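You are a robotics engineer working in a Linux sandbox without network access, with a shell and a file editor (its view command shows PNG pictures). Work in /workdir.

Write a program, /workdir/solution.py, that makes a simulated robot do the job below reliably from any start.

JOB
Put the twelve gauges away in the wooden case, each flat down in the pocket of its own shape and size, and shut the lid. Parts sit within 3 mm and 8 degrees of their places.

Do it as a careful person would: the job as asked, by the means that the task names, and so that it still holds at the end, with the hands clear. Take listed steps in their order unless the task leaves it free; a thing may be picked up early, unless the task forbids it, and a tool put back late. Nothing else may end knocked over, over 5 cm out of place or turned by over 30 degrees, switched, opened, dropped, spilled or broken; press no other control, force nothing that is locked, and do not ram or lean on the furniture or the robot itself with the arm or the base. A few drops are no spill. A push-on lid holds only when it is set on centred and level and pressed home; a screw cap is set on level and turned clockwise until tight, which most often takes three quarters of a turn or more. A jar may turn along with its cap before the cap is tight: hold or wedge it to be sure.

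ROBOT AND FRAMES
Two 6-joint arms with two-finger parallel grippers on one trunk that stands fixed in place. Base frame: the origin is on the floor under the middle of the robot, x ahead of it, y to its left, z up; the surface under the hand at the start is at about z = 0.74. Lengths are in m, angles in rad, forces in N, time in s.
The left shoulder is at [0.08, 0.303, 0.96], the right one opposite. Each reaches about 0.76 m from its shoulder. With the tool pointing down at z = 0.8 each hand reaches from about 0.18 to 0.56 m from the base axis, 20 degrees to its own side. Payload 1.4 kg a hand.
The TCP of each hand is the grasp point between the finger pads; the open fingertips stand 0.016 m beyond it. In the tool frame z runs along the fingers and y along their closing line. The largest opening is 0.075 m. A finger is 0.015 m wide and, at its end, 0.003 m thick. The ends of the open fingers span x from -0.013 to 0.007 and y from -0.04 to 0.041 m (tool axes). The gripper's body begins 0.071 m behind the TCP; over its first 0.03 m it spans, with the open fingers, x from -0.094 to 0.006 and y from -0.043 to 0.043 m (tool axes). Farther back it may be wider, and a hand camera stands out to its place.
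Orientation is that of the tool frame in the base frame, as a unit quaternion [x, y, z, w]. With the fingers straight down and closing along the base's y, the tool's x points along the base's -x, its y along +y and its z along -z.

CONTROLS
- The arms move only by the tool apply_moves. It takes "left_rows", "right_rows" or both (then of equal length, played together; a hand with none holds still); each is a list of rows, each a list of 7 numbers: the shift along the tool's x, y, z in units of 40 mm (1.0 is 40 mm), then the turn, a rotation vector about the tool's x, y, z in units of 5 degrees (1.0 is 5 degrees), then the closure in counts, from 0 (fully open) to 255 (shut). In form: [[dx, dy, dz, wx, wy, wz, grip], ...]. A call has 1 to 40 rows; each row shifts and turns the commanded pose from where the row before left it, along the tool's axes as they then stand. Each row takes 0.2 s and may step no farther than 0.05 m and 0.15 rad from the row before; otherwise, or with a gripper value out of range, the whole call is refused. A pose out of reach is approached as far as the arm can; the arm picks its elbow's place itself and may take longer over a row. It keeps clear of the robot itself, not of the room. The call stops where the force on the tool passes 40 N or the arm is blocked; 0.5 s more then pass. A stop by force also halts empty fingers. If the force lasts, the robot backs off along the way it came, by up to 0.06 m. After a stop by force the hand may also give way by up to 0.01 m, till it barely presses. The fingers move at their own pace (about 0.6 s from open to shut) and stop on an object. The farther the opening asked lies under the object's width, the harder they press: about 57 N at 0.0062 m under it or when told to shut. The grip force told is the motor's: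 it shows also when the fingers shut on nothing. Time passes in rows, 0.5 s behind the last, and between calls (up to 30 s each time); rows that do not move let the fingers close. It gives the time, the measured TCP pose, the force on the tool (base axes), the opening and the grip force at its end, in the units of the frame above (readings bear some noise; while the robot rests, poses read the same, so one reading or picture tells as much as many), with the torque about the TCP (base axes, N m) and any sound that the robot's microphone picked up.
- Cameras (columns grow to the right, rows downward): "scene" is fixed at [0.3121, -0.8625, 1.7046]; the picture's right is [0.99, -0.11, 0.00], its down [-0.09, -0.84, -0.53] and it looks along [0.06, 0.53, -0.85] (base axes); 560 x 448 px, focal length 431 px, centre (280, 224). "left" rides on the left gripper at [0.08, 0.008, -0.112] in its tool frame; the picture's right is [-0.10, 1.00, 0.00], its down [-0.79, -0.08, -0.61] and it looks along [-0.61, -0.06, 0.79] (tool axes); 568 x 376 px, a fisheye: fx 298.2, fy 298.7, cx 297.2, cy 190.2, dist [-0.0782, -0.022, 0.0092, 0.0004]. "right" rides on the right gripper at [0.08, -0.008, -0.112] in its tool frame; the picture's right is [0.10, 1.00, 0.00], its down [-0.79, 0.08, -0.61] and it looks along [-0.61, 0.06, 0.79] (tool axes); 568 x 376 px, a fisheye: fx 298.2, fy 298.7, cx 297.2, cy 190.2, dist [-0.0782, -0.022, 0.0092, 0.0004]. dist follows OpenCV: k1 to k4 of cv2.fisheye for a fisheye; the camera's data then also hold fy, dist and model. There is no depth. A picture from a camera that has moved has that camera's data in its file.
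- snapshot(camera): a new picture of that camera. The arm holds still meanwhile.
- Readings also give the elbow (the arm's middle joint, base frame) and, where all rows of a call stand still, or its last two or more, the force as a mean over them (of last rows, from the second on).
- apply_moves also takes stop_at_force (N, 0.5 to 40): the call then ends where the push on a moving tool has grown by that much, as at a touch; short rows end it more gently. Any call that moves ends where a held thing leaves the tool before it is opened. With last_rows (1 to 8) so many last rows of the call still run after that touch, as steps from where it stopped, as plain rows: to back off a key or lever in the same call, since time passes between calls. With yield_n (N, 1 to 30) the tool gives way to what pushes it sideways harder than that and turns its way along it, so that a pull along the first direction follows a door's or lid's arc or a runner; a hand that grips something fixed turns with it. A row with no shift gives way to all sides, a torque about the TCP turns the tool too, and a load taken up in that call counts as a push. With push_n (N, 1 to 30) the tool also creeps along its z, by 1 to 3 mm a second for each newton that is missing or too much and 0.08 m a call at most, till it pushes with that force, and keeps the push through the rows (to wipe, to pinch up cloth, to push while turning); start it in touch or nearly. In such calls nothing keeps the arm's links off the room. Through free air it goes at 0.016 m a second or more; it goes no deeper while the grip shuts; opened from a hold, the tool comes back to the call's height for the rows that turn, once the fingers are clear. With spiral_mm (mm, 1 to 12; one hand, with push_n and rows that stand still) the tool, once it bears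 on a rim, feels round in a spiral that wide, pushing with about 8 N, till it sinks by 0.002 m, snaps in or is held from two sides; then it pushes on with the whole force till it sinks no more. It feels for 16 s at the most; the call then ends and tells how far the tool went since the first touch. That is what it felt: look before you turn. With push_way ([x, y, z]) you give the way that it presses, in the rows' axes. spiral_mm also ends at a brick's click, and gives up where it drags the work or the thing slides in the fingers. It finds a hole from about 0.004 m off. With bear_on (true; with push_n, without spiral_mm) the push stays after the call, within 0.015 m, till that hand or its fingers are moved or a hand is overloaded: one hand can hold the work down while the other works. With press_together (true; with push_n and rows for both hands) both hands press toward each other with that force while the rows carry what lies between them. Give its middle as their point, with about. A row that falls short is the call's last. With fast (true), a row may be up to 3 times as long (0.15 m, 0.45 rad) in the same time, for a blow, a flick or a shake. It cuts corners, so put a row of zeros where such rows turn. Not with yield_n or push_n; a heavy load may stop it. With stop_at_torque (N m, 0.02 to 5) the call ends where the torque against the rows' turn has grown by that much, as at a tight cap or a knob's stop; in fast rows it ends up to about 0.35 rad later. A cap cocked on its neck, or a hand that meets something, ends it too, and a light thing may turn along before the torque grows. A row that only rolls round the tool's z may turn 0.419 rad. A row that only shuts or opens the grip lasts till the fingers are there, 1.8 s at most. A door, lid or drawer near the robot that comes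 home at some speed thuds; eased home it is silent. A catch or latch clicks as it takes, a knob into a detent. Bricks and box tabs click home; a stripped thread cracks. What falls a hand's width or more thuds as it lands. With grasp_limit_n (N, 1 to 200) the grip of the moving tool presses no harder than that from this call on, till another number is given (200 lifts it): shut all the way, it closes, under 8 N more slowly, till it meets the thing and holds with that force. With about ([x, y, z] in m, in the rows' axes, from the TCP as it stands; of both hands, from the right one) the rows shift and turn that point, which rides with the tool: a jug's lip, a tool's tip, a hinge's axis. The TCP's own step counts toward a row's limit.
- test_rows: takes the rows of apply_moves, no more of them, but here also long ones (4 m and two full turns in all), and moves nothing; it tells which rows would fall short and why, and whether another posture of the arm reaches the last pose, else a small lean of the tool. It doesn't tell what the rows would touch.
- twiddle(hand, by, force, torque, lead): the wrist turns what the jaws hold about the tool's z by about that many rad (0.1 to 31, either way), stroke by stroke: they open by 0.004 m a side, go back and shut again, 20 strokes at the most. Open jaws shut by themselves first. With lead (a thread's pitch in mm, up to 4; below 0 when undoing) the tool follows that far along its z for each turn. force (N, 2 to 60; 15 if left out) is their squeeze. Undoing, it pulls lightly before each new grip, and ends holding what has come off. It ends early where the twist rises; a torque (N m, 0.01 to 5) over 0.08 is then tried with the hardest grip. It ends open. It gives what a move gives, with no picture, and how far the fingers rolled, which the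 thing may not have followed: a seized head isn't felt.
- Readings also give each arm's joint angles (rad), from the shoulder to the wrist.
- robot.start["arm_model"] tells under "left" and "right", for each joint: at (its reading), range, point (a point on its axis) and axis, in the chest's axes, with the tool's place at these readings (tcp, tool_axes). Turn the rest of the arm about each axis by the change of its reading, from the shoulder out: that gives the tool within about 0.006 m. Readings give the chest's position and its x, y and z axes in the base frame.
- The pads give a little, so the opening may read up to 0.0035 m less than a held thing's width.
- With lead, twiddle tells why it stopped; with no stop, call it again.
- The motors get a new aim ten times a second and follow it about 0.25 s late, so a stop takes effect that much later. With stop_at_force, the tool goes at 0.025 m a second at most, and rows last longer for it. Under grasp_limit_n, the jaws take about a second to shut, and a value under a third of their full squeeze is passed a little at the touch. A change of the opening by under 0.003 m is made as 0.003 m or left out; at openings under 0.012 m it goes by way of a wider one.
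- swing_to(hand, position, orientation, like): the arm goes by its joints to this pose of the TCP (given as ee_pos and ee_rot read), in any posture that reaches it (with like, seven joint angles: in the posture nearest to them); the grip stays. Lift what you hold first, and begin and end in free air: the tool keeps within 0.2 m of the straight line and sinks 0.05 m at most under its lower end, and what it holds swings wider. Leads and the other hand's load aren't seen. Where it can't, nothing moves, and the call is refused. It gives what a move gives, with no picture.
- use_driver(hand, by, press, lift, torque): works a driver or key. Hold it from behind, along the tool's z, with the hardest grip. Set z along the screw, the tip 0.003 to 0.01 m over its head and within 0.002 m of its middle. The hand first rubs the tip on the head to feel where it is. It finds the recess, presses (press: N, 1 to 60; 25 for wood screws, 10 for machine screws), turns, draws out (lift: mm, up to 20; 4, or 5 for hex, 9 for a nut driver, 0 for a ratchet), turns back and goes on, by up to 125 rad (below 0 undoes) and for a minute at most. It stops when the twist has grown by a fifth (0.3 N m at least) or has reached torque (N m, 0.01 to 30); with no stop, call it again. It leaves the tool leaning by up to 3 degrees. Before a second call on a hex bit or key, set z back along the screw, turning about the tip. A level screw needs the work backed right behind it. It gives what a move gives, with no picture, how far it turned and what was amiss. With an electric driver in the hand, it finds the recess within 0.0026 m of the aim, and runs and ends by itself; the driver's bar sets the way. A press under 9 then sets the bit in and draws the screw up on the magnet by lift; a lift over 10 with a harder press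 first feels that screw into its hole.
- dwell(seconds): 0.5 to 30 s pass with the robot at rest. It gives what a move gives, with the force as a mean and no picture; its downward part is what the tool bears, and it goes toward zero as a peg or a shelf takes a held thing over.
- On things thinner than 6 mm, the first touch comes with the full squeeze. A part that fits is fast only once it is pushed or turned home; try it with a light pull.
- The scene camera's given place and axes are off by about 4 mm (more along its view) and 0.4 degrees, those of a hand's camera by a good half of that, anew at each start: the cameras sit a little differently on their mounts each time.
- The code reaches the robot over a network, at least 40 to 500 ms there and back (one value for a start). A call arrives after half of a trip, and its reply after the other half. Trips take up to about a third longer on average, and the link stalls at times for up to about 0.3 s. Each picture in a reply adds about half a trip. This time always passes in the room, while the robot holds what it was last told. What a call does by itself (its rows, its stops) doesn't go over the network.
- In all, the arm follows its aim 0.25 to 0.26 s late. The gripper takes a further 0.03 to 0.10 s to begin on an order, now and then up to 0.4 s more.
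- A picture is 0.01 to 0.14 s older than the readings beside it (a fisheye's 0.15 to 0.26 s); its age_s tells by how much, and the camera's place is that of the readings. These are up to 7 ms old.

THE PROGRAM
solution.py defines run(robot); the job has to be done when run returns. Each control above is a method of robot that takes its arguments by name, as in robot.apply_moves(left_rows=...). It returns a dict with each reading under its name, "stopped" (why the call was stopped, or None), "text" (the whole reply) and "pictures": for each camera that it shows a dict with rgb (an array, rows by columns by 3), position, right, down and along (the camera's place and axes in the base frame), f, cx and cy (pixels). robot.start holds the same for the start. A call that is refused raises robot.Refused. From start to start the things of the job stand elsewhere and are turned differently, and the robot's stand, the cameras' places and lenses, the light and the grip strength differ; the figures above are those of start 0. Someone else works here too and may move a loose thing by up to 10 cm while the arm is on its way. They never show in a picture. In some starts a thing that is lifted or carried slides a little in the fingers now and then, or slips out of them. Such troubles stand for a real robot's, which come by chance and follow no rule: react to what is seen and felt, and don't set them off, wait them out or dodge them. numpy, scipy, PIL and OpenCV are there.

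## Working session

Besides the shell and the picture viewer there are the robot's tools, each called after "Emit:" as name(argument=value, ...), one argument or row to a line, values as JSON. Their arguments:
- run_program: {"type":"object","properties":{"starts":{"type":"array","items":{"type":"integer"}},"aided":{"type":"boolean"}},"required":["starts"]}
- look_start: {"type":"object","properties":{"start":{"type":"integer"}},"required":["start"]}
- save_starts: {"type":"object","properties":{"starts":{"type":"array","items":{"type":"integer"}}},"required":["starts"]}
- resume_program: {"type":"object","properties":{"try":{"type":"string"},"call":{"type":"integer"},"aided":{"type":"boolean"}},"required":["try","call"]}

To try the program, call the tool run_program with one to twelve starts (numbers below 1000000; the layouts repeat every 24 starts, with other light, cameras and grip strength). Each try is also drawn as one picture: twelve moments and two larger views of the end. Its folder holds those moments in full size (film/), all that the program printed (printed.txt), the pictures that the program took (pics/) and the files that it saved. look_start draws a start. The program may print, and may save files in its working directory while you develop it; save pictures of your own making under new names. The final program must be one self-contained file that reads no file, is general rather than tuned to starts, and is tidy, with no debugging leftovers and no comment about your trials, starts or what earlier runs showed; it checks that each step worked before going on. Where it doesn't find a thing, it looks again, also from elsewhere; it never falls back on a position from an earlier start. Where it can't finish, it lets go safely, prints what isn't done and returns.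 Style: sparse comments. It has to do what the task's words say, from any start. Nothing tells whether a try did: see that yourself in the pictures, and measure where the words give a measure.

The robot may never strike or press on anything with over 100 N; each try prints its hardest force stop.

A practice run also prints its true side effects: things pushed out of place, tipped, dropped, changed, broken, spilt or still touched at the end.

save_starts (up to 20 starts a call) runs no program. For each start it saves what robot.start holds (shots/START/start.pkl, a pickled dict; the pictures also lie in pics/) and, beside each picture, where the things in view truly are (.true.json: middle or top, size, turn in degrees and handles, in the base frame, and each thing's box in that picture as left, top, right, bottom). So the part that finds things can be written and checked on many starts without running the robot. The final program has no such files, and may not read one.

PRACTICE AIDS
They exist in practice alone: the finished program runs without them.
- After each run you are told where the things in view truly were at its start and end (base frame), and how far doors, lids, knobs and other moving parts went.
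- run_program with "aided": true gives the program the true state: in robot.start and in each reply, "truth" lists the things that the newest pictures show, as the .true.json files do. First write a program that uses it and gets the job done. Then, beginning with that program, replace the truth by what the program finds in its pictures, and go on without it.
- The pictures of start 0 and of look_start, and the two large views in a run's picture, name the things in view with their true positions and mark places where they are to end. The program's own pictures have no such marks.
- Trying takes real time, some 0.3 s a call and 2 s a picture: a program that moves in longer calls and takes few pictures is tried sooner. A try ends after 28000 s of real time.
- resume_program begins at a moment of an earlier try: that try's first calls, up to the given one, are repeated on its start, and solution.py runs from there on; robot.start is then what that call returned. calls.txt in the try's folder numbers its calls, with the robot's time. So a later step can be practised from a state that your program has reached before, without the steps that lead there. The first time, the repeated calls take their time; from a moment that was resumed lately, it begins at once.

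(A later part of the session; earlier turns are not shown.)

Emit:
run_program(
  starts=[348,349,350,351,352,353,354,355,356,357,358,359],
)

```text
start 348: the program ran to its end; ended at 859 s after 427 calls; force stops 0; side effects: none; picture: runs/034_start348/film.png
truly, at the start (base frame, m): gauge case middle [0.479, -0.057, 0.756], turned -71.0 degrees; long gauge block middle [0.337, 0.359, 0.752], turned -161.0 degrees; medium gauge block middle [0.396, -0.377, 0.752], turned -135.0 degrees; short gauge block middle [0.497, 0.425, 0.752], turned -81.0 degrees; vee block middle [0.375, -0.462, 0.754], turned 153.0 degrees; large ring gauge middle [0.594, -0.337, 0.752], turned -133.0 degrees; medium ring gauge middle [0.26, 0.29, 0.752], turned 97.0 degrees; small ring gauge middle [0.303, -0.309, 0.752], turned -54.0 degrees; hexagon gauge middle [0.401, 0.272, 0.752], turned 41.0 degrees; angle gauge middle [0.287, -0.169, 0.752], turned 99.0 degrees; large master sphere middle [0.638, 0.25, 0.761], turned -143.0 degrees; medium master sphere middle [0.665, 0.394, 0.757], turned -163.0 degrees; small master sphere middle [0.423, 0.417, 0.754], turned -127.0 degrees; sphere rest middle [0.53, 0.266, 0.746], turned -90.0 degrees
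truly, at the end (base frame, m): gauge case middle [0.459, -0.053, 0.756], turned -78.0 degrees; long gauge block middle [0.37, 0.039, 0.772], turned 102.0 degrees; medium gauge block middle [0.388, -0.045, 0.772], turned -78.0 degrees; short gauge block middle [0.402, -0.111, 0.772], turned 102.0 degrees; vee block middle [0.421, -0.18, 0.774], turned -78.0 degrees; large ring gauge middle [0.431, 0.056, 0.772], turned -92.0 degrees; medium ring gauge middle [0.449, -0.028, 0.772], turned -41.0 degrees; small ring gauge middle [0.464, -0.099, 0.772], turned 47.0 degrees; hexagon gauge middle [0.484, -0.166, 0.772], turned -78.0 degrees; angle gauge middle [0.548, -0.152, 0.772], turned -78.0 degrees; large master sphere middle [0.504, 0.071, 0.78], turned 100.0 degrees; medium master sphere middle [0.518, -0.003, 0.778], turned 26.0 degrees; small master sphere middle [0.534, -0.075, 0.776], turned -149.0 degrees; sphere rest middle [0.53, 0.266, 0.746], turned -90.0 degrees; gauge case lid middle [0.459, -0.053, 0.798], turned to -0.0 degrees (shut 0.0, open 112.0)
truly, parts that move: gauge case lid turns from 0 (shut) to 112 (open) degrees: 112 at the start, -0 to 112 on the way, -0 at the end
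Trying again: the angle gauge is not where it was
All twelve gauges are in their pockets and the lid is shut.

start 349: the program ran to its end; ended at 1209 s after 535 calls; force stops 0; side effects: none; picture: runs/034_start349/film.png
truly, at the start (base frame, m): gauge case middle [0.427, 0.014, 0.756], turned -88.0 degrees; long gauge block middle [0.321, 0.366, 0.752], turned 24.0 degrees; medium gauge block middle [0.602, -0.141, 0.752], turned 162.0 degrees; short gauge block middle [0.362, 0.25, 0.752], turned -127.0 degrees; vee block middle [0.481, -0.291, 0.754], turned 176.0 degrees; large ring gauge middle [0.689, -0.173, 0.752], turned -140.0 degrees; medium ring gauge middle [0.643, 0.277, 0.752], turned 83.0 degrees; small ring gauge middle [0.372, -0.403, 0.752], turned 164.0 degrees; hexagon gauge middle [0.466, 0.334, 0.752], turned -161.0 degrees; angle gauge middle [0.55, -0.337, 0.752], turned -27.0 degrees; large master sphere middle [0.458, 0.261, 0.761], turned 179.0 degrees; medium master sphere middle [0.29, 0.289, 0.757], turned -84.0 degrees; small master sphere middle [0.334, 0.441, 0.754], turned 138.0 degrees; sphere rest middle [0.53, 0.316, 0.746], turned -90.0 degrees; gauge case lid middle [0.598, 0.018, 0.863], turned to 112.0 degrees (shut 0.0, open 112.0)
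truly, at the end (base frame, m): gauge case middle [0.419, 0.014, 0.756], turned -78.0 degrees; long gauge block middle [0.33, 0.106, 0.772], turned -79.0 degrees; medium gauge block middle [0.348, 0.021, 0.772], turned -79.0 degrees; short gauge block middle [0.362, -0.044, 0.772], turned -78.0 degrees; vee block middle [0.379, -0.113, 0.774], turned 101.0 degrees; large ring gauge middle [0.392, 0.123, 0.772], turned -92.0 degrees; medium ring gauge middle [0.409, 0.038, 0.772], turned -159.0 degrees; small ring gauge middle [0.423, -0.032, 0.772], turned -84.0 degrees; hexagon gauge middle [0.442, -0.099, 0.772], turned -139.0 degrees; angle gauge middle [0.507, -0.086, 0.772], turned -79.0 degrees; large master sphere middle [0.462, 0.138, 0.78], turned 56.0 degrees; medium master sphere middle [0.477, 0.063, 0.778], turned 169.0 degrees; small master sphere middle [0.493, -0.007, 0.776], turned -30.0 degrees; sphere rest middle [0.53, 0.316, 0.746], turned -90.0 degrees
truly, parts that move: gauge case lid turns from 0 (shut) to 112 (open) degrees: 112 at the start, -0 to 112 on the way, -0 at the end
Trying again: stopped in row 22 (right hand): the held thing left the tool; the commanded pose is now the measured one
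Trying again: the long gauge block is not to be seen
All twelve gauges are in their pockets and the lid is shut.

start 350: the program ran to its end; ended at 1760 s after 802 calls; force stops 0; side effects: none; picture: runs/034_start350/film.png
truly, at the start (base frame, m): gauge case middle [0.485, -0.11, 0.756], turned -171.0 degrees; long gauge block middle [0.302, 0.36, 0.752], turned 29.0 degrees; medium gauge block middle [0.295, -0.298, 0.752], turned -143.0 degrees; short gauge block middle [0.173, 0.191, 0.752], turned -158.0 degrees; vee block middle [0.205, -0.249, 0.754], turned 162.0 degrees; large ring gauge middle [0.249, -0.463, 0.752], turned 81.0 degrees; medium ring gauge middle [0.341, 0.276, 0.752], turned 177.0 degrees; small ring gauge middle [0.3, -0.378, 0.752], turned -28.0 degrees; hexagon gauge middle [0.246, 0.277, 0.752], turned 44.0 degrees; angle gauge middle [0.372, -0.29, 0.752], turned 34.0 degrees; large master sphere middle [0.44, 0.402, 0.761], turned 91.0 degrees; medium master sphere middle [0.23, 0.116, 0.757], turned -77.0 degrees; small master sphere middle [0.49, 0.096, 0.754], turned 82.0 degrees; sphere rest middle [0.43, 0.266, 0.746], turned -90.0 degrees; gauge case lid middle [0.512, -0.279, 0.863], turned to 112.0 degrees (shut 0.0, open 112.0)
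truly, at the end (base frame, m): gauge case middle [0.499, -0.11, 0.756], turned -173.0 degrees; long gauge block middle [0.598, -0.028, 0.772], turned 7.0 degrees; medium gauge block middle [0.512, -0.039, 0.772], turned -173.0 degrees; short gauge block middle [0.445, -0.048, 0.772], turned -173.0 degrees; vee block middle [0.375, -0.061, 0.774], turned -173.0 degrees; large ring gauge middle [0.609, -0.09, 0.772], turned 121.0 degrees; medium ring gauge middle [0.523, -0.101, 0.772], turned 21.0 degrees; small ring gauge middle [0.453, -0.11, 0.772], turned -51.0 degrees; hexagon gauge middle [0.384, -0.124, 0.772], turned -53.0 degrees; angle gauge middle [0.392, -0.19, 0.772], turned -173.0 degrees; large master sphere middle [0.618, -0.161, 0.78], turned -33.0 degrees; medium master sphere middle [0.542, -0.173, 0.778], turned -22.0 degrees; small master sphere middle [0.471, -0.181, 0.776], turned 101.0 degrees; gauge case lid middle [0.521, -0.279, 0.863], turned to 112.0 degrees (shut 0.0, open 112.0); sphere rest middle [0.43, 0.266, 0.746], turned -90.0 degrees
truly, parts that move: gauge case lid turns from 0 (shut) to 112 (open) degrees: 112 at the start, 45.2 to 112 on the way, 112 at the end
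Trying again: stopped in row 20 (right hand): the held thing left the tool; the commanded pose is now the measured one
Trying again: the hand does not get to its place
Trying again: something holds the hand up
Trying again: the hand does not get to its place
Trying again: something holds the hand up
Trying again: the large ring gauge is not where it was
Trying again: stopped in row 5 (left hand): the held thing left the tool; the commanded pose is now the measured one
Not done: the long gauge block is not in its pocket; the lid is not shut

start 351: the program ran to its end; ended at 1127 s after 466 calls; force stops 0; side effects: none; picture: runs/034_start351/film.png
truly, at the start (base frame, m): gauge case middle [0.54, -0.149, 0.756], turned -76.0 degrees; long gauge block middle [0.341, 0.07, 0.752], turned 133.0 degrees; medium gauge block middle [0.558, -0.44, 0.752], turned 180.0 degrees; short gauge block middle [0.499, 0.255, 0.752], turned -19.0 degrees; vee block middle [0.334, -0.105, 0.754], turned 23.0 degrees; large ring gauge middle [0.337, -0.511, 0.752], turned 161.0 degrees; medium ring gauge middle [0.336, -0.022, 0.752], turned 21.0 degrees; small ring gauge middle [0.53, -0.56, 0.752], turned -108.0 degrees; hexagon gauge middle [0.354, 0.181, 0.752], turned -66.0 degrees; angle gauge middle [0.349, -0.257, 0.752], turned -150.0 degrees; large master sphere middle [0.64, 0.297, 0.761], turned 75.0 degrees; medium master sphere middle [0.737, 0.174, 0.757], turned 121.0 degrees; small master sphere middle [0.479, 0.081, 0.754], turned -96.0 degrees; display unit middle [0.467, 0.712, 0.762], turned -94.0 degrees; test ball middle [0.541, 0.712, 0.764], turned -90.0 degrees; rubber ring middle [0.541, 0.712, 0.744], turned 180.0 degrees
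truly, at the end (base frame, m): gauge case middle [0.539, -0.153, 0.756], turned -77.0 degrees; long gauge block middle [0.448, -0.063, 0.772], turned 103.0 degrees; medium gauge block middle [0.468, -0.147, 0.772], turned 103.0 degrees; short gauge block middle [0.483, -0.213, 0.772], turned -77.0 degrees; vee block middle [0.503, -0.281, 0.774], turned -77.0 degrees; large ring gauge middle [0.508, -0.045, 0.772], turned -22.0 degrees; medium ring gauge middle [0.528, -0.129, 0.772], turned 148.0 degrees; small ring gauge middle [0.545, -0.199, 0.772], turned 134.0 degrees; hexagon gauge middle [0.566, -0.266, 0.772], turned -138.0 degrees; angle gauge middle [0.63, -0.251, 0.772], turned -77.0 degrees; large master sphere middle [0.58, -0.03, 0.78], turned 43.0 degrees; medium master sphere middle [0.596, -0.102, 0.778], turned 89.0 degrees; small master sphere middle [0.615, -0.174, 0.776], turned 126.0 degrees; gauge case lid middle [0.538, -0.154, 0.798], turned to -0.0 degrees (shut 0.0, open 112.0)
truly, parts that move: gauge case lid turns from 0 (shut) to 112 (open) degrees: 112 at the start, -0 to 112 on the way, -0 at the end
Trying again: stopped in row 33 (right hand): the held thing left the tool; the commanded pose is now the measured one
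All twelve gauges are in their pockets and the lid is shut.

start 352: the program ran to its end; ended at 1071 s after 475 calls; force stops 0; side effects: none; picture: runs/034_start352/film.png
truly, at the start (base frame, m): gauge case middle [0.465, -0.148, 0.756], turned -92.0 degrees; long gauge block middle [0.416, 0.057, 0.752], turned -168.0 degrees; medium gauge block middle [0.362, -0.448, 0.752], turned -26.0 degrees; short gauge block middle [0.332, 0.102, 0.752], turned -113.0 degrees; vee block middle [0.548, -0.57, 0.754], turned 105.0 degrees; large ring gauge middle [0.639, -0.328, 0.752], turned 20.0 degrees; medium ring gauge middle [0.37, 0.286, 0.752], turned -67.0 degrees; small ring gauge middle [0.441, -0.439, 0.752], turned -173.0 degrees; hexagon gauge middle [0.513, 0.126, 0.752], turned -71.0 degrees; angle gauge middle [0.391, -0.605, 0.752], turned 2.0 degrees; large master sphere middle [0.674, 0.23, 0.761], turned -143.0 degrees; medium master sphere middle [0.426, 0.142, 0.757], turned 92.0 degrees; small master sphere middle [0.47, 0.269, 0.754], turned -133.0 degrees; gauge case lid middle [0.636, -0.154, 0.863], turned to 112.0 degrees (shut 0.0, open 112.0); sphere rest middle [0.58, 0.166, 0.746], turned -90.0 degrees
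truly, at the end (base frame, m): gauge case middle [0.466, -0.156, 0.756], turned -82.0 degrees; long gauge block middle [0.383, -0.058, 0.772], turned 98.0 degrees; medium gauge block middle [0.395, -0.144, 0.772], turned 98.0 degrees; short gauge block middle [0.405, -0.21, 0.772], turned -81.0 degrees; vee block middle [0.42, -0.28, 0.774], turned 99.0 degrees; large ring gauge middle [0.446, -0.046, 0.772], turned 5.0 degrees; medium ring gauge middle [0.458, -0.131, 0.772], turned -43.0 degrees; small ring gauge middle [0.468, -0.202, 0.772], turned -58.0 degrees; hexagon gauge middle [0.483, -0.27, 0.772], turned 38.0 degrees; angle gauge middle [0.549, -0.26, 0.772], turned -81.0 degrees; large master sphere middle [0.518, -0.035, 0.78], turned 180.0 degrees; medium master sphere middle [0.53, -0.11, 0.778], turned -175.0 degrees; small master sphere middle [0.538, -0.18, 0.776], turned -177.0 degrees; gauge case lid middle [0.466, -0.156, 0.798], turned to -0.0 degrees (shut 0.0, open 112.0)
truly, parts that move: gauge case lid turns from 0 (shut) to 112 (open) degrees: 112 at the start, -0 to 112 on the way, -0 at the end
Trying again: the long gauge block is not where it was
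All twelve gauges are in their pockets and the lid is shut.

start 353: the program ran to its end; ended at 1163 s after 509 calls; force stops 0; side effects: none; picture: runs/034_start353/film.png
truly, at the start (base frame, m): gauge case middle [0.524, -0.091, 0.756], turned -167.0 degrees; long gauge block middle [0.631, 0.341, 0.752], turned 93.0 degrees; medium gauge block middle [0.611, -0.346, 0.752], turned 82.0 degrees; short gauge block middle [0.474, 0.319, 0.752], turned -7.0 degrees; vee block middle [0.328, -0.296, 0.754], turned 115.0 degrees; large ring gauge middle [0.441, -0.374, 0.752], turned -62.0 degrees; medium ring gauge middle [0.408, 0.135, 0.752], turned -167.0 degrees; small ring gauge middle [0.453, -0.456, 0.752], turned -77.0 degrees; hexagon gauge middle [0.323, 0.169, 0.752], turned -163.0 degrees; angle gauge middle [0.332, -0.528, 0.752], turned 136.0 degrees; large master sphere middle [0.372, 0.311, 0.761], turned 168.0 degrees; medium master sphere middle [0.491, 0.131, 0.757], turned -130.0 degrees; small master sphere middle [0.653, 0.186, 0.754], turned -123.0 degrees; gauge case lid middle [0.563, -0.258, 0.863], turned to 112.0 degrees (shut 0.0, open 112.0); sphere rest middle [0.58, 0.216, 0.746], turned -90.0 degrees
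truly, at the end (base frame, m): gauge case middle [0.524, -0.091, 0.756], turned -167.0 degrees; long gauge block middle [0.614, 0.0, 0.772], turned 13.0 degrees; medium gauge block middle [0.53, -0.019, 0.772], turned 13.0 degrees; short gauge block middle [0.464, -0.035, 0.772], turned 13.0 degrees; vee block middle [0.396, -0.055, 0.774], turned 13.0 degrees; large ring gauge middle [0.632, -0.06, 0.772], turned -118.0 degrees; medium ring gauge middle [0.548, -0.08, 0.772], turned 161.0 degrees; small ring gauge middle [0.478, -0.096, 0.772], turned 89.0 degrees; hexagon gauge middle [0.411, -0.117, 0.772], turned 13.0 degrees; angle gauge middle [0.426, -0.182, 0.772], turned -167.0 degrees; large master sphere middle [0.649, -0.131, 0.78], turned 82.0 degrees; medium master sphere middle [0.573, -0.15, 0.778], turned -49.0 degrees; small master sphere middle [0.505, -0.167, 0.776], turned -167.0 degrees; gauge case lid middle [0.524, -0.09, 0.798], turned to -0.0 degrees (shut 0.0, open 112.0)
truly, parts that move: gauge case lid turns from 0 (shut) to 112 (open) degrees: 112 at the start, -0 to 112 on the way, -0 at the end
All twelve gauges are in their pockets and the lid is shut.

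start 354: the program ran to its end; ended at 1036 s after 420 calls; force stops 0; side effects: none; picture: runs/034_start354/film.png
truly, at the start (base frame, m): gauge case middle [0.465, 0.061, 0.756], turned -81.0 degrees; long gauge block middle [0.456, 0.343, 0.752], turned -3.0 degrees; medium gauge block middle [0.486, -0.279, 0.752], turned -13.0 degrees; short gauge block middle [0.35, 0.528, 0.752], turned 73.0 degrees; vee block middle [0.398, -0.214, 0.754], turned -127.0 degrees; large ring gauge middle [0.598, -0.205, 0.752], turned 21.0 degrees; medium ring gauge middle [0.341, 0.433, 0.752], turned 156.0 degrees; small ring gauge middle [0.508, -0.202, 0.752], turned -102.0 degrees; hexagon gauge middle [0.542, 0.5, 0.752], turned 75.0 degrees; angle gauge middle [0.358, -0.366, 0.752], turned 111.0 degrees; large master sphere middle [0.365, 0.292, 0.761], turned 105.0 degrees; medium master sphere middle [0.504, 0.351, 0.757], turned -51.0 degrees; small master sphere middle [0.409, 0.498, 0.754], turned -64.0 degrees; sphere rest middle [0.565, 0.344, 0.746], turned -103.0 degrees
truly, at the end (base frame, m): gauge case middle [0.465, 0.061, 0.756], turned -81.0 degrees; long gauge block middle [0.38, 0.157, 0.772], turned -80.0 degrees; medium gauge block middle [0.394, 0.072, 0.772], turned 99.0 degrees; short gauge block middle [0.405, 0.005, 0.772], turned 100.0 degrees; vee block middle [0.42, -0.065, 0.774], turned -80.0 degrees; large ring gauge middle [0.441, 0.171, 0.772], turned 26.0 degrees; medium ring gauge middle [0.456, 0.085, 0.772], turned 30.0 degrees; small ring gauge middle [0.467, 0.015, 0.772], turned -123.0 degrees; hexagon gauge middle [0.484, -0.054, 0.772], turned -141.0 degrees; angle gauge middle [0.548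, -0.043, 0.772], turned -81.0 degrees; large master sphere middle [0.513, 0.183, 0.78], turned 9.0 degrees; medium master sphere middle [0.527, 0.107, 0.778], turned 155.0 degrees; small master sphere middle [0.539, 0.036, 0.776], turned 126.0 degrees; sphere rest middle [0.565, 0.344, 0.746], turned -103.0 degrees; gauge case lid middle [0.464, 0.061, 0.798], turned to -0.0 degrees (shut 0.0, open 112.0)
truly, parts that move: gauge case lid turns from 0 (shut) to 112 (open) degrees: 112 at the start, -0 to 112 on the way, -0 at the end
Trying again: stopped in row 8 (right hand): the held thing left the tool; the commanded pose is now the measured one
Trying again: stopped in row 1 (left hand): the held thing left the tool; the commanded pose is now the measured one
All twelve gauges are in their pockets and the lid is shut.

start 355: the program ran to its end; ended at 1142 s after 522 calls; force stops 0; side effects: none; picture: runs/034_start355/film.png
truly, at the start (base frame, m): gauge case middle [0.638, -0.336, 0.756], turned 96.0 degrees; long gauge block middle [0.335, 0.094, 0.752], turned -91.0 degrees; medium gauge block middle [0.532, -0.611, 0.752], turned 103.0 degrees; short gauge block middle [0.397, 0.056, 0.752], turned -38.0 degrees; vee block middle [0.363, -0.26, 0.754], turned 36.0 degrees; large ring gauge middle [0.455, -0.461, 0.752], turned -83.0 degrees; medium ring gauge middle [0.46, -0.051, 0.752], turned -77.0 degrees; small ring gauge middle [0.369, -0.694, 0.752], turned -89.0 degrees; hexagon gauge middle [0.352, -0.13, 0.752], turned -128.0 degrees; angle gauge middle [0.393, -0.587, 0.752], turned -142.0 degrees; large master sphere middle [0.533, 0.143, 0.761], turned 13.0 degrees; medium master sphere middle [0.713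, 0.049, 0.757], turned 134.0 degrees; small master sphere middle [0.436, 0.145, 0.754], turned -115.0 degrees; gauge case lid middle [0.468, -0.353, 0.863], turned to 112.0 degrees (shut 0.0, open 112.0); display unit middle [0.467, 0.562, 0.762], turned -94.0 degrees; test ball middle [0.541, 0.562, 0.764], turned -90.0 degrees
truly, at the end (base frame, m): gauge case middle [0.638, -0.336, 0.756], turned 96.0 degrees; long gauge block middle [0.716, -0.436, 0.772], turned -85.0 degrees; medium gauge block middle [0.708, -0.351, 0.772], turned 96.0 degrees; short gauge block middle [0.7, -0.284, 0.772], turned -85.0 degrees; vee block middle [0.689, -0.199, 0.781], turned 96.0 degrees; large ring gauge middle [0.654, -0.446, 0.772], turned -3.0 degrees; medium ring gauge middle [0.645, -0.361, 0.772], turned -130.0 degrees; small ring gauge middle [0.639, -0.289, 0.772], turned -53.0 degrees; hexagon gauge middle [0.626, -0.22, 0.772], turned -25.0 degrees; angle gauge middle [0.56, -0.227, 0.772], turned 96.0 degrees; large master sphere middle [0.581, -0.454, 0.78], turned 50.0 degrees; medium master sphere middle [0.575, -0.378, 0.778], turned 155.0 degrees; small master sphere middle [0.567, -0.308, 0.776], turned -54.0 degrees; gauge case lid middle [0.468, -0.353, 0.863], turned to 112.0 degrees (shut 0.0, open 112.0); display unit middle [0.467, 0.562, 0.762], turned -94.0 degrees; test ball middle [0.541, 0.562, 0.764], turned -90.0 degrees
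truly, parts that move: gauge case lid turns from 0 (shut) to 112 (open) degrees: 112 at the start, 45.9 to 112 on the way, 112 at the end
Trying again: stopped in row 5 (right hand): the held thing left the tool; the commanded pose is now the measured one
Trying again: stopped in row 6 (right hand): the held thing left the tool; the commanded pose is now the measured one
Not done: the vee block is not in its pocket; the lid is not shut

start 356: the program ran to its end; ended at 1049 s after 461 calls; force stops 0; side effects: none; picture: runs/034_start356/film.png
truly, at the start (base frame, m): gauge case middle [0.429, -0.08, 0.756], turned -100.0 degrees; long gauge block middle [0.618, 0.189, 0.752], turned -42.0 degrees; medium gauge block middle [0.452, -0.436, 0.752], turned -176.0 degrees; short gauge block middle [0.294, 0.167, 0.752], turned -109.0 degrees; vee block middle [0.39, -0.318, 0.754], turned -57.0 degrees; large ring gauge middle [0.431, -0.571, 0.752], turned -24.0 degrees; medium ring gauge middle [0.286, 0.247, 0.752], turned 111.0 degrees; small ring gauge middle [0.632, -0.24, 0.752], turned -65.0 degrees; hexagon gauge middle [0.359, 0.22, 0.752], turned 167.0 degrees; angle gauge middle [0.257, -0.098, 0.752], turned 83.0 degrees; large master sphere middle [0.521, 0.222, 0.773], turned -93.0 degrees; medium master sphere middle [0.618, 0.34, 0.757], turned -151.0 degrees; small master sphere middle [0.464, 0.356, 0.754], turned 6.0 degrees; sphere rest middle [0.541, 0.219, 0.746], turned -89.0 degrees; gauge case lid middle [0.598, -0.11, 0.863], turned to 112.0 degrees (shut 0.0, open 112.0)
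truly, at the end (base frame, m): gauge case middle [0.429, -0.08, 0.756], turned -100.0 degrees; long gauge block middle [0.382, 0.038, 0.772], turned -100.0 degrees; medium gauge block middle [0.366, -0.047, 0.772], turned -100.0 degrees; short gauge block middle [0.354, -0.113, 0.772], turned 79.0 degrees; vee block middle [0.345, -0.183, 0.774], turned 80.0 degrees; large ring gauge middle [0.445, 0.032, 0.772], turned -110.0 degrees; medium ring gauge middle [0.429, -0.054, 0.772], turned -20.0 degrees; small ring gauge middle [0.416, -0.125, 0.772], turned -46.0 degrees; hexagon gauge middle [0.408, -0.194, 0.772], turned 140.0 degrees; angle gauge middle [0.473, -0.205, 0.772], turned -100.0 degrees; large master sphere middle [0.516, 0.017, 0.78], turned 109.0 degrees; medium master sphere middle [0.502, -0.056, 0.778], turned 57.0 degrees; small master sphere middle [0.491, -0.128, 0.776], turned -75.0 degrees; gauge case lid middle [0.429, -0.08, 0.798], turned to -0.0 degrees (shut 0.0, open 112.0); sphere rest middle [0.541, 0.219, 0.746], turned -89.0 degrees
truly, parts that move: gauge case lid turns from 0 (shut) to 112 (open) degrees: 112 at the start, -0 to 112 on the way, -0 at the end
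Trying again: out of reach
All twelve gauges are in their pockets and the lid is shut.

start 357: the program ran to its end; ended at 1434 s after 630 calls; force stops 0; side effects: none; picture: runs/034_start357/film.png
truly, at the start (base frame, m): gauge case middle [0.634, -0.007, 0.756], turned 175.0 degrees; long gauge block middle [0.393, 0.223, 0.752], turned 4.0 degrees; medium gauge block middle [0.53, -0.173, 0.752], turned 145.0 degrees; short gauge block middle [0.393, 0.291, 0.752], turned 15.0 degrees; vee block middle [0.456, -0.346, 0.754], turned -52.0 degrees; large ring gauge middle [0.605, -0.339, 0.752], turned -176.0 degrees; medium ring gauge middle [0.547, 0.431, 0.752], turned -99.0 degrees; small ring gauge middle [0.329, -0.271, 0.752], turned -161.0 degrees; hexagon gauge middle [0.337, 0.362, 0.752], turned -177.0 degrees; angle gauge middle [0.333, -0.153, 0.752], turned -23.0 degrees; large master sphere middle [0.48, 0.316, 0.761], turned 97.0 degrees; medium master sphere middle [0.473, 0.392, 0.757], turned -25.0 degrees; small master sphere middle [0.334, 0.155, 0.754], turned -37.0 degrees; sphere rest middle [0.58, 0.266, 0.746], turned -90.0 degrees; gauge case lid middle [0.619, -0.177, 0.863], turned to 112.0 degrees (shut 0.0, open 112.0)
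truly, at the end (base frame, m): gauge case middle [0.621, -0.01, 0.756], turned 172.0 degrees; long gauge block middle [0.737, 0.042, 0.772], turned -8.0 degrees; medium gauge block middle [0.652, 0.054, 0.772], turned 172.0 degrees; short gauge block middle [0.586, 0.064, 0.772], turned -9.0 degrees; vee block middle [0.516, 0.07, 0.774], turned 172.0 degrees; large ring gauge middle [0.732, -0.021, 0.772], turned -137.0 degrees; medium ring gauge middle [0.647, -0.009, 0.772], turned -153.0 degrees; small ring gauge middle [0.576, 0.002, 0.772], turned 175.0 degrees; hexagon gauge middle [0.507, 0.007, 0.772], turned -129.0 degrees; angle gauge middle [0.497, -0.058, 0.772], turned 172.0 degrees; large master sphere middle [0.722, -0.094, 0.78], turned 49.0 degrees; medium master sphere middle [0.647, -0.084, 0.778], turned -99.0 degrees; small master sphere middle [0.576, -0.073, 0.776], turned -70.0 degrees
truly, parts that move: gauge case lid turns from 0 (shut) to 112 (open) degrees: 112 at the start, -0 to 112 on the way, -0 at the end
All twelve gauges are in their pockets and the lid is shut.

start 358: the program ran to its end; ended at 1388 s after 652 calls; force stops 0; side effects: none; picture: runs/034_start358/film.png
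truly, at the start (base frame, m): gauge case middle [0.419, -0.117, 0.756], turned -90.0 degrees; long gauge block middle [0.246, 0.057, 0.752], turned -23.0 degrees; medium gauge block middle [0.619, -0.219, 0.752], turned 92.0 degrees; short gauge block middle [0.652, -0.019, 0.752], turned 93.0 degrees; vee block middle [0.31, -0.454, 0.754], turned 73.0 degrees; large ring gauge middle [0.251, -0.339, 0.752], turned 137.0 degrees; medium ring gauge middle [0.229, 0.209, 0.752], turned -107.0 degrees; small ring gauge middle [0.27, -0.526, 0.752], turned -34.0 degrees; hexagon gauge middle [0.338, 0.345, 0.752], turned -96.0 degrees; angle gauge middle [0.252, -0.244, 0.752], turned -132.0 degrees; large master sphere middle [0.316, 0.254, 0.761], turned 150.0 degrees; medium master sphere middle [0.353, 0.168, 0.757], turned -112.0 degrees; small master sphere middle [0.401, 0.237, 0.754], turned -114.0 degrees; gauge case lid middle [0.59, -0.117, 0.863], turned to 112.0 degrees (shut 0.0, open 112.0); sphere rest middle [0.48, 0.216, 0.746], turned -90.0 degrees
truly, at the end (base frame, m): gauge case middle [0.402, -0.111, 0.756], turned -85.0 degrees; long gauge block middle [0.325, -0.008, 0.772], turned 95.0 degrees; medium gauge block middle [0.333, -0.094, 0.772], turned 94.0 degrees; short gauge block middle [0.337, -0.161, 0.772], turned -86.0 degrees; vee block middle [0.348, -0.231, 0.774], turned 95.0 degrees; large ring gauge middle [0.388, 0.0, 0.772], turned -62.0 degrees; medium ring gauge middle [0.395, -0.085, 0.772], turned 138.0 degrees; small ring gauge middle [0.4, -0.157, 0.772], turned 76.0 degrees; hexagon gauge middle [0.411, -0.226, 0.772], turned -25.0 degrees; angle gauge middle [0.477, -0.221, 0.772], turned -86.0 degrees; large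 master sphere middle [0.462, 0.007, 0.78], turned 34.0 degrees; medium master sphere middle [0.466, -0.068, 0.778], turned 116.0 degrees; small master sphere middle [0.474, -0.141, 0.776], turned -55.0 degrees; gauge case lid middle [0.401, -0.111, 0.798], turned to -0.0 degrees (shut 0.0, open 112.0); sphere rest middle [0.48, 0.216, 0.746], turned -90.0 degrees
truly, parts that move: gauge case lid turns from 0 (shut) to 112 (open) degrees: 112 at the start, -0 to 112 on the way, -0 at the end
Trying again: the large ring gauge is not where it was
All twelve gauges are in their pockets and the lid is shut.

start 359: the program ran to its end; ended at 1331 s after 546 calls; force stops 0; side effects: none; picture: runs/034_start359/film.png
truly, at the start (base frame, m): gauge case middle [0.455, -0.088, 0.756], turned -89.0 degrees; long gauge block middle [0.627, 0.39, 0.752], turned 13.0 degrees; medium gauge block middle [0.737, -0.168, 0.752], turned 10.0 degrees; short gauge block middle [0.334, 0.168, 0.752], turned 44.0 degrees; vee block middle [0.46, -0.393, 0.754], turned 77.0 degrees; large ring gauge middle [0.625, -0.41, 0.752], turned 137.0 degrees; medium ring gauge middle [0.434, 0.277, 0.752], turned 117.0 degrees; small ring gauge middle [0.407, -0.545, 0.752], turned 49.0 degrees; hexagon gauge middle [0.391, 0.406, 0.752], turned -152.0 degrees; angle gauge middle [0.356, -0.4, 0.752], turned 69.0 degrees; large master sphere middle [0.532, 0.195, 0.773], turned 154.0 degrees; medium master sphere middle [0.719, 0.113, 0.757], turned 117.0 degrees; small master sphere middle [0.553, 0.369, 0.754], turned 140.0 degrees; sphere rest middle [0.541, 0.209, 0.746], turned -106.0 degrees; gauge case lid middle [0.626, -0.085, 0.863], turned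 to 112.0 degrees (shut 0.0, open 112.0)
truly, at the end (base frame, m): gauge case middle [0.424, -0.081, 0.756], turned -100.0 degrees; long gauge block middle [0.375, 0.037, 0.772], turned -100.0 degrees; medium gauge block middle [0.36, -0.047, 0.772], turned -100.0 degrees; short gauge block middle [0.349, -0.114, 0.772], turned 80.0 degrees; vee block middle [0.341, -0.184, 0.774], turned -100.0 degrees; large ring gauge middle [0.438, 0.03, 0.772], turned 175.0 degrees; medium ring gauge middle [0.423, -0.054, 0.772], turned -43.0 degrees; small ring gauge middle [0.41, -0.126, 0.772], turned -126.0 degrees; hexagon gauge middle [0.404, -0.196, 0.772], turned 140.0 degrees; angle gauge middle [0.468, -0.206, 0.772], turned -100.0 degrees; large master sphere middle [0.51, 0.018, 0.78], turned 28.0 degrees; medium master sphere middle [0.496, -0.056, 0.778], turned -71.0 degrees; small master sphere middle [0.485, -0.129, 0.776], turned 3.0 degrees; gauge case lid middle [0.423, -0.081, 0.798], turned to -0.0 degrees (shut 0.0, open 112.0); sphere rest middle [0.541, 0.209, 0.746], turned -106.0 degrees
truly, parts that move: gauge case lid turns from 0 (shut) to 112 (open) degrees: 112 at the start, -0 to 112 on the way, -0 at the end
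Trying again: the grip has missed the lid
Trying again: the large ring gauge is not to be seen
Trying again: the large master sphere is not to be seen
All twelve gauges are in their pockets and the lid is shut.
```

```bash
cd /workdir; ls src; wc -l src/*; ls runs/034_start350 runs/034_start355; ls runs/034_start350/pics/*.png | wc -l; ls runs/034_start355/pics/*.png | wc -l; cat src/*job*.py 2>/dev/null | head -0
```

```text
a_geometry.py
b_kinematics.py
c_belief.py
d_vision.py
d_vision2.py
e_scene.py
f_arm.py
g_handling.py
h_case.py
i_job.py
   202 src/a_geometry.py
   165 src/b_kinematics.py
   144 src/c_belief.py
   358 src/d_vision.py
   158 src/d_vision2.py
   395 src/e_scene.py
   246 src/f_arm.py
   453 src/g_handling.py
   267 src/h_case.py
   342 src/i_job.py
  2730 total
runs/034_start350:
calls.txt
film
film.png
pics
printed.txt
solution.py

runs/034_start355:
calls.txt
film
film.png
pics
printed.txt
solution.py
201
129
```

```bash
cd /workdir; grep -n "^class \|^def \|^    def " solution.py | tail -130
```

```text
1363:    def survey(self, picture):
1391:    def name_finds(self, wanted):
1403:    def remember(self, gauge, pose):
1408:    def forget(self, gauge, place):
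1414:    def distrust(self, place, radius):
1418:def view_quality(picture, mask, spots):
1428:def seen_bare(picture, mask, busy, find):
1448:def joint_line(a, b, step=0.025):
1452:def between(marks, values, at):
1456:def effort(base, a, b):
1461:def waypoints(arm, ends, count):
1473:def find_path(space, start, goal):
1479:    def free(a, b, margin):
1509:class Arm:
1512:    def __init__(self, robot, name, belief):
1519:    def note(self, reply):
1526:    def base(self):
1530:    def reading(self):
1534:    def q(self):
1538:    def pose(self):
1542:    def aimed(self):
1547:    def usual_error(self):
1552:    def limits(self):
1557:    def reaches(self, q, slack=0.0):
1561:    def solve(self, pose):
1575:    def send(self, commands):
1594:    def settle(self):
1601:    def hold_here(self):
1611:    def commands(self, path, pace, space=None, heading=None):
1638:    def follow(self, path, pace=1.0):
1641:    def slide(self, goal, pace=0.3):
1647:    def approach(self, goal, away, beyond=0.0, pace=0.03):
1659:    def push_on(self, move):
1665:    def travel(self, space, goal, pace=1.0):
1669:    def exert(self, force=(0, 0, 0)):
1672:    def jaws(self, opening):
1688:def grasps(gauge):
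1711:def toppled_grasps(gauge, pose):
1724:def pose_costs(arm, tools, before, solids, opening):
1740:def under_beam(pose):
1744:def grasp_costs(arm, gauge, pose, solids, spare=0.018, thinning=1):
1752:def pocket_costs(arm, gauge, case, solids, thinning=1):
1757:def laid(gauge, poses):
1762:def clamped(gauge, in_hand, grasp):
1771:def aslant(sight):
1775:def plausible(heights, low, high):
1779:class Hands:
1780:    def __init__(self, scene):
1784:    def space(self, arm, but=()):
1789:    def park(self, *arms):
1794:    def go(self, arm, pose, pace=1.0):
1799:    def viewpoints(self, arm, spots):
1815:    def look_from(self, arm, pose, opening=WIDE):
1822:    def look_at(self, spot, slanting=False):
1834:    def find_lost(self, gauge, spots):
1842:    def search(self):
1852:    def search_table(self):
1878:    def way_out(self, arm, tool, distance, but=()):
1888:    def close_in(self, arm, target, away, observe, tolerance=GRASP_TOLERANCE):
1903:    def supposed(self, gauge):
1913:    def pick(self, arm, gauge, kind):
1918:    def take(self, arm, gauge, grasp, width):
1958:    def check_grip(self):
1962:    def look_at_load(self):
1966:    def carry_to(self, pose, costs, height):
1978:    def holding(self, pose, height=0.0):
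1982:    def lower(self, goal, beyond=0.0):
1985:    def let_go(self):
1993:    def set_down(self, spot):
2007:    def landing_costs(self, arm, gauge, landings, holds, width):
2011:    def lay_down(self, landing):
2020:    def unload(self, spots):
2026:    def turn_over(self, gauge, spots):
2048:    def insert(self):
2064:    def inspect(self, gauges):
2078:    def press_down(self, floor):
2086:    def seek_pocket(self, seat):
2115:    def back_off(self):
2131:def lid_holds():
2143:class Lid:
2144:    def __init__(self, hands):
2148:    def plan(self, arm, angles, may_fall):
2173:    def measure(self, doubt):
2180:    def angle_at(self, tool, hold):
2185:    def lead(self, arm, holds, end):
2199:    def stroke(self, arm, width, angles, holds):
2229:    def swing(self, target, tolerance, may_fall=False):
2251:def displacement(a, b):
2255:def halfway(a, b, share):
2259:def gap_to_case(cases, thing, pose):
2264:def room_to_pull(cases):
2269:def dragged(case, goal, centre, handle):
2284:class Slider:
2287:    def __init__(self, hands):
2291:    def handles(self):
2301:    def fits(self, poses):
2308:    def posture(self, frame, width, poses):
2321:    def loads(self, handle):
2329:    def plan(self, goal):
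2343:    def drag(self, arm, tools, lift, weight):
2360:    def stroke(self, goal):
2400:class Job:
2401:    def __init__(self, robot):
2410:    def home(self):
2413:    def near_home(self):
2417:    def begin(self):
2435:    def pocket_cost(self, gauge, case, solids):
2438:    def fetch_cost(self, gauge, solids):
2442:    def within_reach(self, case, limit, gauges, hemmed_in=()):
2456:    def hemmed_in(self):
2464:    def working_place(self):
2480:    def sweep(self, place):
2484:    def in_the_way(self, gauge, place):
2495:    def spots(self, gauge, place):
2509:    def route(self, gauge, start, place, solids, stopover=False):
2533:    def rank(self, gauge):
2537:    def transfer(self, gauges, place, stopover=False):
2568:    def clear_the_way(self, offset, stuck=()):
2592:    def prepare(self):
2611:    def crowded_costs(self, gauge, case):
2617:    def urgency(self, gauge):
2623:    def recover(self):
2643:    def attempt(self, step, tries):
2659:    def stow(self, gauges):
2669:    def slide_home(self):
2676:    def fill(self):
2685:    def work(self):
2698:    def give_up(self):
2708:    def left_undone(self):
2718:def run(robot):
```

```bash
cd /workdir; sed -n 2048,2130p solution.py; sed -n 2533,2567p solution.py; sed -n 2611,2727p solution.py; grep -n "stowed\|\.seated\|checked\|inspected" solution.py | head -50
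```

```text
    def insert(self):
        scene, arm, gauge = self.scene, self.arm, self.scene.held
        costs = pocket_costs(arm, gauge, scene.case, scene.solids())
        seat = inv(scene.case) @ self.carry_to(scene.case @ gauge.seat, costs, gauge.depth + 0.02)
        self.look_at_load()
        for _ in range(2):
            self.lower(self.holding(scene.case @ seat, gauge.depth + 0.006))
            self.look_at_load()
            if self.seek_pocket(seat):
                scene.seated.add(gauge)
                self.let_go()
                if scene.seat_match(scene.look(arm.name), gauge) < SEAT_MATCHES[0]:
                    self.inspect([gauge])
                return
        raise Trouble(f"the {gauge.name} does not go into its pocket")

    def inspect(self, gauges):
        """Make sure that gauges lie flat in their pockets: a cocked one may show only in a slanting view."""
        scene, doubtful = self.scene, set(gauges)
        places = {gauge: (scene.case @ gauge.seat)[:3, 3] for gauge in gauges}
        for gauge in gauges:
            for least in SEAT_MATCHES:
                if gauge in doubtful:
                    picture = self.look_at(places[gauge], slanting=True)
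                    shown = {gauge} | {other for other in doubtful if aslant(picture.pose[:3, 3] - places[other])}
                    doubtful -= {other for other in shown if scene.seat_match(picture, other) > least}
            if gauge in doubtful:
                scene.lose(gauge, places[gauge])
                raise Trouble(f"the {gauge.name} does not lie flat in its pocket")

    def press_down(self, floor):
        """Push the held gauge down for as long as it gives way; returns how far the command has gone."""
        height, pushed = np.inf, 0.0
        while pushed < 0.025 and floor < self.belief.pose("gauge")[2, 3] < height - 0.0008:
            height, pushed = self.belief.pose("gauge")[2, 3], pushed + 0.009
            self.arm.push_on(up(-0.009))
        return pushed

    def seek_pocket(self, seat):
        """Lower the held gauge till it sinks in. Each landing on the edge tells how far off it has been judged."""
        scene, arm, gauge = self.scene, self.arm, self.scene.held
        sight = unit(self.belief.relative(arm.camera, "gauge")[0][:3, 3])
        errors = 0.002 * RANDOM.standard_t(3, (500, 1)) * sight + 0.0005 * RANDOM.standard_t(3, (500, 3))
        odds, sphere = np.ones(len(errors)), gauge.shape == "ball"
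        goal = arm.aimed @ inv(arm.pose) @ self.holding(scene.case @ seat, gauge.depth)
        for attempt in range(5):
            self.lower(goal, 0.005)
            touched = self.belief.pose("gauge")
            pushed = 0.005 + self.press_down(RIM + seat[2, 3] + (0.005 if sphere else 0.001))
            skid = (self.belief.pose("gauge") - touched)[:3, 3]
            self.check_grip()
            scene.track_case(scene.snap(arm.name))
            place = scene.case @ seat
            miss = to_vector(inv(place) @ self.belief.pose("gauge"))
            landed = miss[:3] - errors
            propped = carry(arm.pose, FINGERTIP)[:, 2].min() < RIM + INSERT + 0.002
            fits = np.where(norm(landed[:, :2]) < 1.3 * PLAY, 0.8, 0.05)
            sunk = odds * fits * plausible(landed[:, 2], 0, 0.005 if propped else 0.002)
            odds = sunk + odds * (1 - fits) * plausible(landed[:, 2], gauge.depth - 0.002, gauge.depth)
            rolls_in = sphere and norm(miss[:3] / [0.005, 0.005, 0.012]) < 1
            if rolls_in or sunk.sum() > (0.8 - 0.12 * attempt) * odds.sum():
                return True
            likeliest = errors[np.argmax((norm(errors[:, None, :2] - errors[:, :2]) < PLAY) @ odds)]
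            miss[:3] -= likeliest + 0.8 * skid @ place[:3, :3]
            goal = place @ from_vector(-miss * [0.8, 0.8, 0, 0.3, 0.3, 0.7]) @ inv(place) @ up(pushed) @ arm.aimed
        return False

    def back_off(self):
        """Open the hand and take it clear of whatever it is near."""
        arm = self.arm
        arm.exert()
        arm.hold_here()
        if arm.opening > arm.asked_opening + 0.004:
            arm.jaws(arm.opening + 0.014)
        if self.space(arm).headroom(arm.q[None])[0] < 0.011:
            arm.slide(shift(*self.way_out(arm, arm.pose, 0.035)) @ arm.pose)


# ---------------------------------------------------------------- the lid

LID_AJAR, LID_STAYS, LID_FALLS = np.radians([45.5, 45, 27])


    def rank(self, gauge):
        """Fallen gauges go first and troublesome ones last, unless their neighbours would then shut them out."""
        return (max(self.failures[gauge] - 6 * (gauge in self.pressing), 0) - 3 * (gauge in self.scene.fallen)) // 2

    def transfer(self, gauges, place, stopover=False):
        """Take the first gauge that is easy to take, or else the easiest, one step toward its pocket."""
        scene, hands, options = self.scene, self.hands, []
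        for gauge in sorted(gauges, key=self.rank):
            if scene.lying[gauge][2, 2] < 0.6 and self.failures[gauge] < PATIENCE:
                self.failures[gauge] += 1
                hands.turn_over(gauge, self.spots(gauge, place))
                return True
            pose, solids = hands.supposed(gauge), scene.solids([gauge])
            start = np.array([grasp_costs(arm, gauge, pose, solids).min(0) for arm in hands.arms])
            crowding = start.min() - min(self.fetch_cost(gauge, scene.solids(scene.unseated)), 99)
            start += self.failures[gauge] * RANDOM.uniform(0, 2, start.shape)
            if crowding < 99 and self.failures[gauge] < PATIENCE:
                askew = gauge in scene.fallen and gauge.shape != "ball"
                cost, *how = self.route(gauge, start, place, solids, stopover or askew)
                if cost < 99:
                    options.append((crowding, gauge, *how))
                    if crowding < 1.5:
                        break
        if not options:
            return False
        _, gauge, arm, kind, spot = min(options, key=lambda option: option[0])
        self.failures[gauge] += 1
        hands.pick(arm, gauge, kind)
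        if spot is None:
            hands.insert()
        else:
            hands.set_down(spot)
        self.failures[gauge] -= 1
        return True

    def crowded_costs(self, gauge, case):
        """How hard it is for each arm to fill a pocket once the others are full."""
        solids = self.scene.solids(GAUGES, case)
        solids += [Solid(case @ other.seat, other.box, other.round) for other in GAUGES if other is not gauge]
        return np.array([min(pocket_costs(arm, gauge, case, solids, 2).min(), 12) for arm in self.hands.arms])

    def urgency(self, gauge):
        case, solids = self.scene.case, self.scene.solids(self.scene.unseated)
        now = np.array([min(pocket_costs(arm, gauge, case, solids, 2).min(), 12) for arm in self.hands.arms])
        later = self.crowded_costs(gauge, case)
        return 3 * later.min() - 2.5 * now.min() + np.sum(later - now)

    def recover(self):
        """Get back to empty hands that are clear of everything."""
        scene, hands, gauge = self.scene, self.hands, self.scene.held
        if gauge and hands.arm.opening < 0.015:
            scene.held = None
            scene.lose(gauge, hands.arm.pose[:3, 3])
        if not scene.held:
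            hands.back_off()
            return
        with contextlib.suppress(Trouble):
            hands.arm.slide(up(0.015) @ hands.arm.pose)
        start, spot = np.full((2, grasps(gauge)[1].shape[1]), np.inf), None
        if hands.kind is not None:
            start[hands.arms.index(hands.arm), hands.kind] = 0
            spot = self.route(gauge, start, scene.case, scene.solids(), stopover=True)[3]
        if spot is None:
            hands.unload(self.spots(gauge, scene.case))
        else:
            hands.set_down(spot)

    def attempt(self, step, tries):
        """Repeat a step until it goes through, tidying up after each mishap."""
        for _ in range(tries):
            try:
                return step()
            except MISHAPS as trouble:
                print("Trying again:", trouble)
                for _ in range(4):
                    try:
                        self.recover()
                        break
                    except MISHAPS:
                        continue
                if self.scene.held:
                    raise

    def stow(self, gauges):
        scene = self.scene
        for _ in range(40 * (scene.lid_angle > 1.4)):
            if not set(scene.lying).issuperset(scene.unseated):
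                self.hands.search()
            due = [gauge for gauge in dict.fromkeys([*gauges, *scene.fallen]) if gauge in scene.lying]
            if not self.transfer(due, scene.case):
                self.hands.inspect([gauge for gauge in GAUGES if gauge in scene.seated])
                return

    def slide_home(self):
        self.hands.search()
        self.clear_the_way(np.eye(4), GAUGES)
        for _ in range(6):
            if not self.near_home():
                self.slider.stroke(self.home)

    def fill(self):
        """Fill the far pockets while the case is drawn near, and the others once it is back in its place."""
        self.attempt(self.prepare, 12)
        if not self.near_home():
            far = [gauge for gauge in self.order if self.crowded_costs(gauge, self.home).min() > HARD - 1]
            self.attempt(lambda: self.stow(far), 12)
            self.attempt(self.slide_home, 5)
        self.attempt(lambda: self.stow(self.order), 20)

    def work(self):
        """The lid goes all the way down early only if a gauge behind it cannot be had otherwise."""
        scene = self.scene
        self.begin()
        for self.lowest_lid in (LID_AJAR, LID_AJAR, 0.0, 0.0):
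            if scene.unseated:
                self.fill()
                scene.covered[:] *= 0.4
        if not any(scene.level(gauge.middle(pose)) > TABLE for gauge, pose in scene.fallen.items()):
            self.attempt(lambda: self.lid.swing(0.0, 0.04), 5)
            self.attempt(lambda: self.lid.swing(0.0, 0.04, may_fall=True), 5)
        self.attempt(self.hands.park, 3)

    def give_up(self):
        """Lower what is still held onto whatever is under it, and take the hand away."""
        scene, arm = self.scene, self.hands.arm
        if scene.held:
            place = scene.belief.pose("gauge")[:3, 3]
            with contextlib.suppress(Trouble):
                arm.slide(up(scene.level(place) - place[2]) @ arm.pose, 0.1)
            self.hands.let_go()
            self.hands.park()

    def left_undone(self):
        scene = self.scene
        undone = [f"the {gauge.name} is not in its pocket" for gauge in scene.unseated]
        if scene.lid_angle > 0.04:
            undone.append("the lid is not shut")
        if not self.near_home():
            undone.append("the case is not back in its place")
        return undone


def run(robot):
    job = Job(robot)
    try:
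        job.work()
    except (*MISHAPS, robot.Refused) as trouble:
        print("Giving up:", trouble)
        with contextlib.suppress(*MISHAPS, robot.Refused):
            job.give_up()
    undone = job.left_undone()
    print("Not done: " + "; ".join(undone) if undone else "All twelve gauges are in their pockets and the lid is shut.")
1072:        self.finds, self.lying, self.certain, self.seated, self.held = [], {}, set(), set(), None
1096:        return [gauge for gauge in GAUGES if gauge not in self.seated]
1099:        return self.lying | {gauge: case @ gauge.seat for gauge in GAUGES if gauge in self.seated}
1323:            self.seated.add(gauge)
1332:        self.seated.discard(gauge)
1376:        wanted = [gauge for gauge in (*GAUGES, REST) if gauge not in {*self.seated, *self.fallen, self.held}]
1490:        checked = set()
1499:                if (a, b) not in checked and not free(nodes[a], nodes[b], margin):
1503:                checked.add((a, b))
2057:                scene.seated.add(gauge)
2323:        seated = list(self.scene.seated)
2666:                self.hands.inspect([gauge for gauge in GAUGES if gauge in scene.seated])
```

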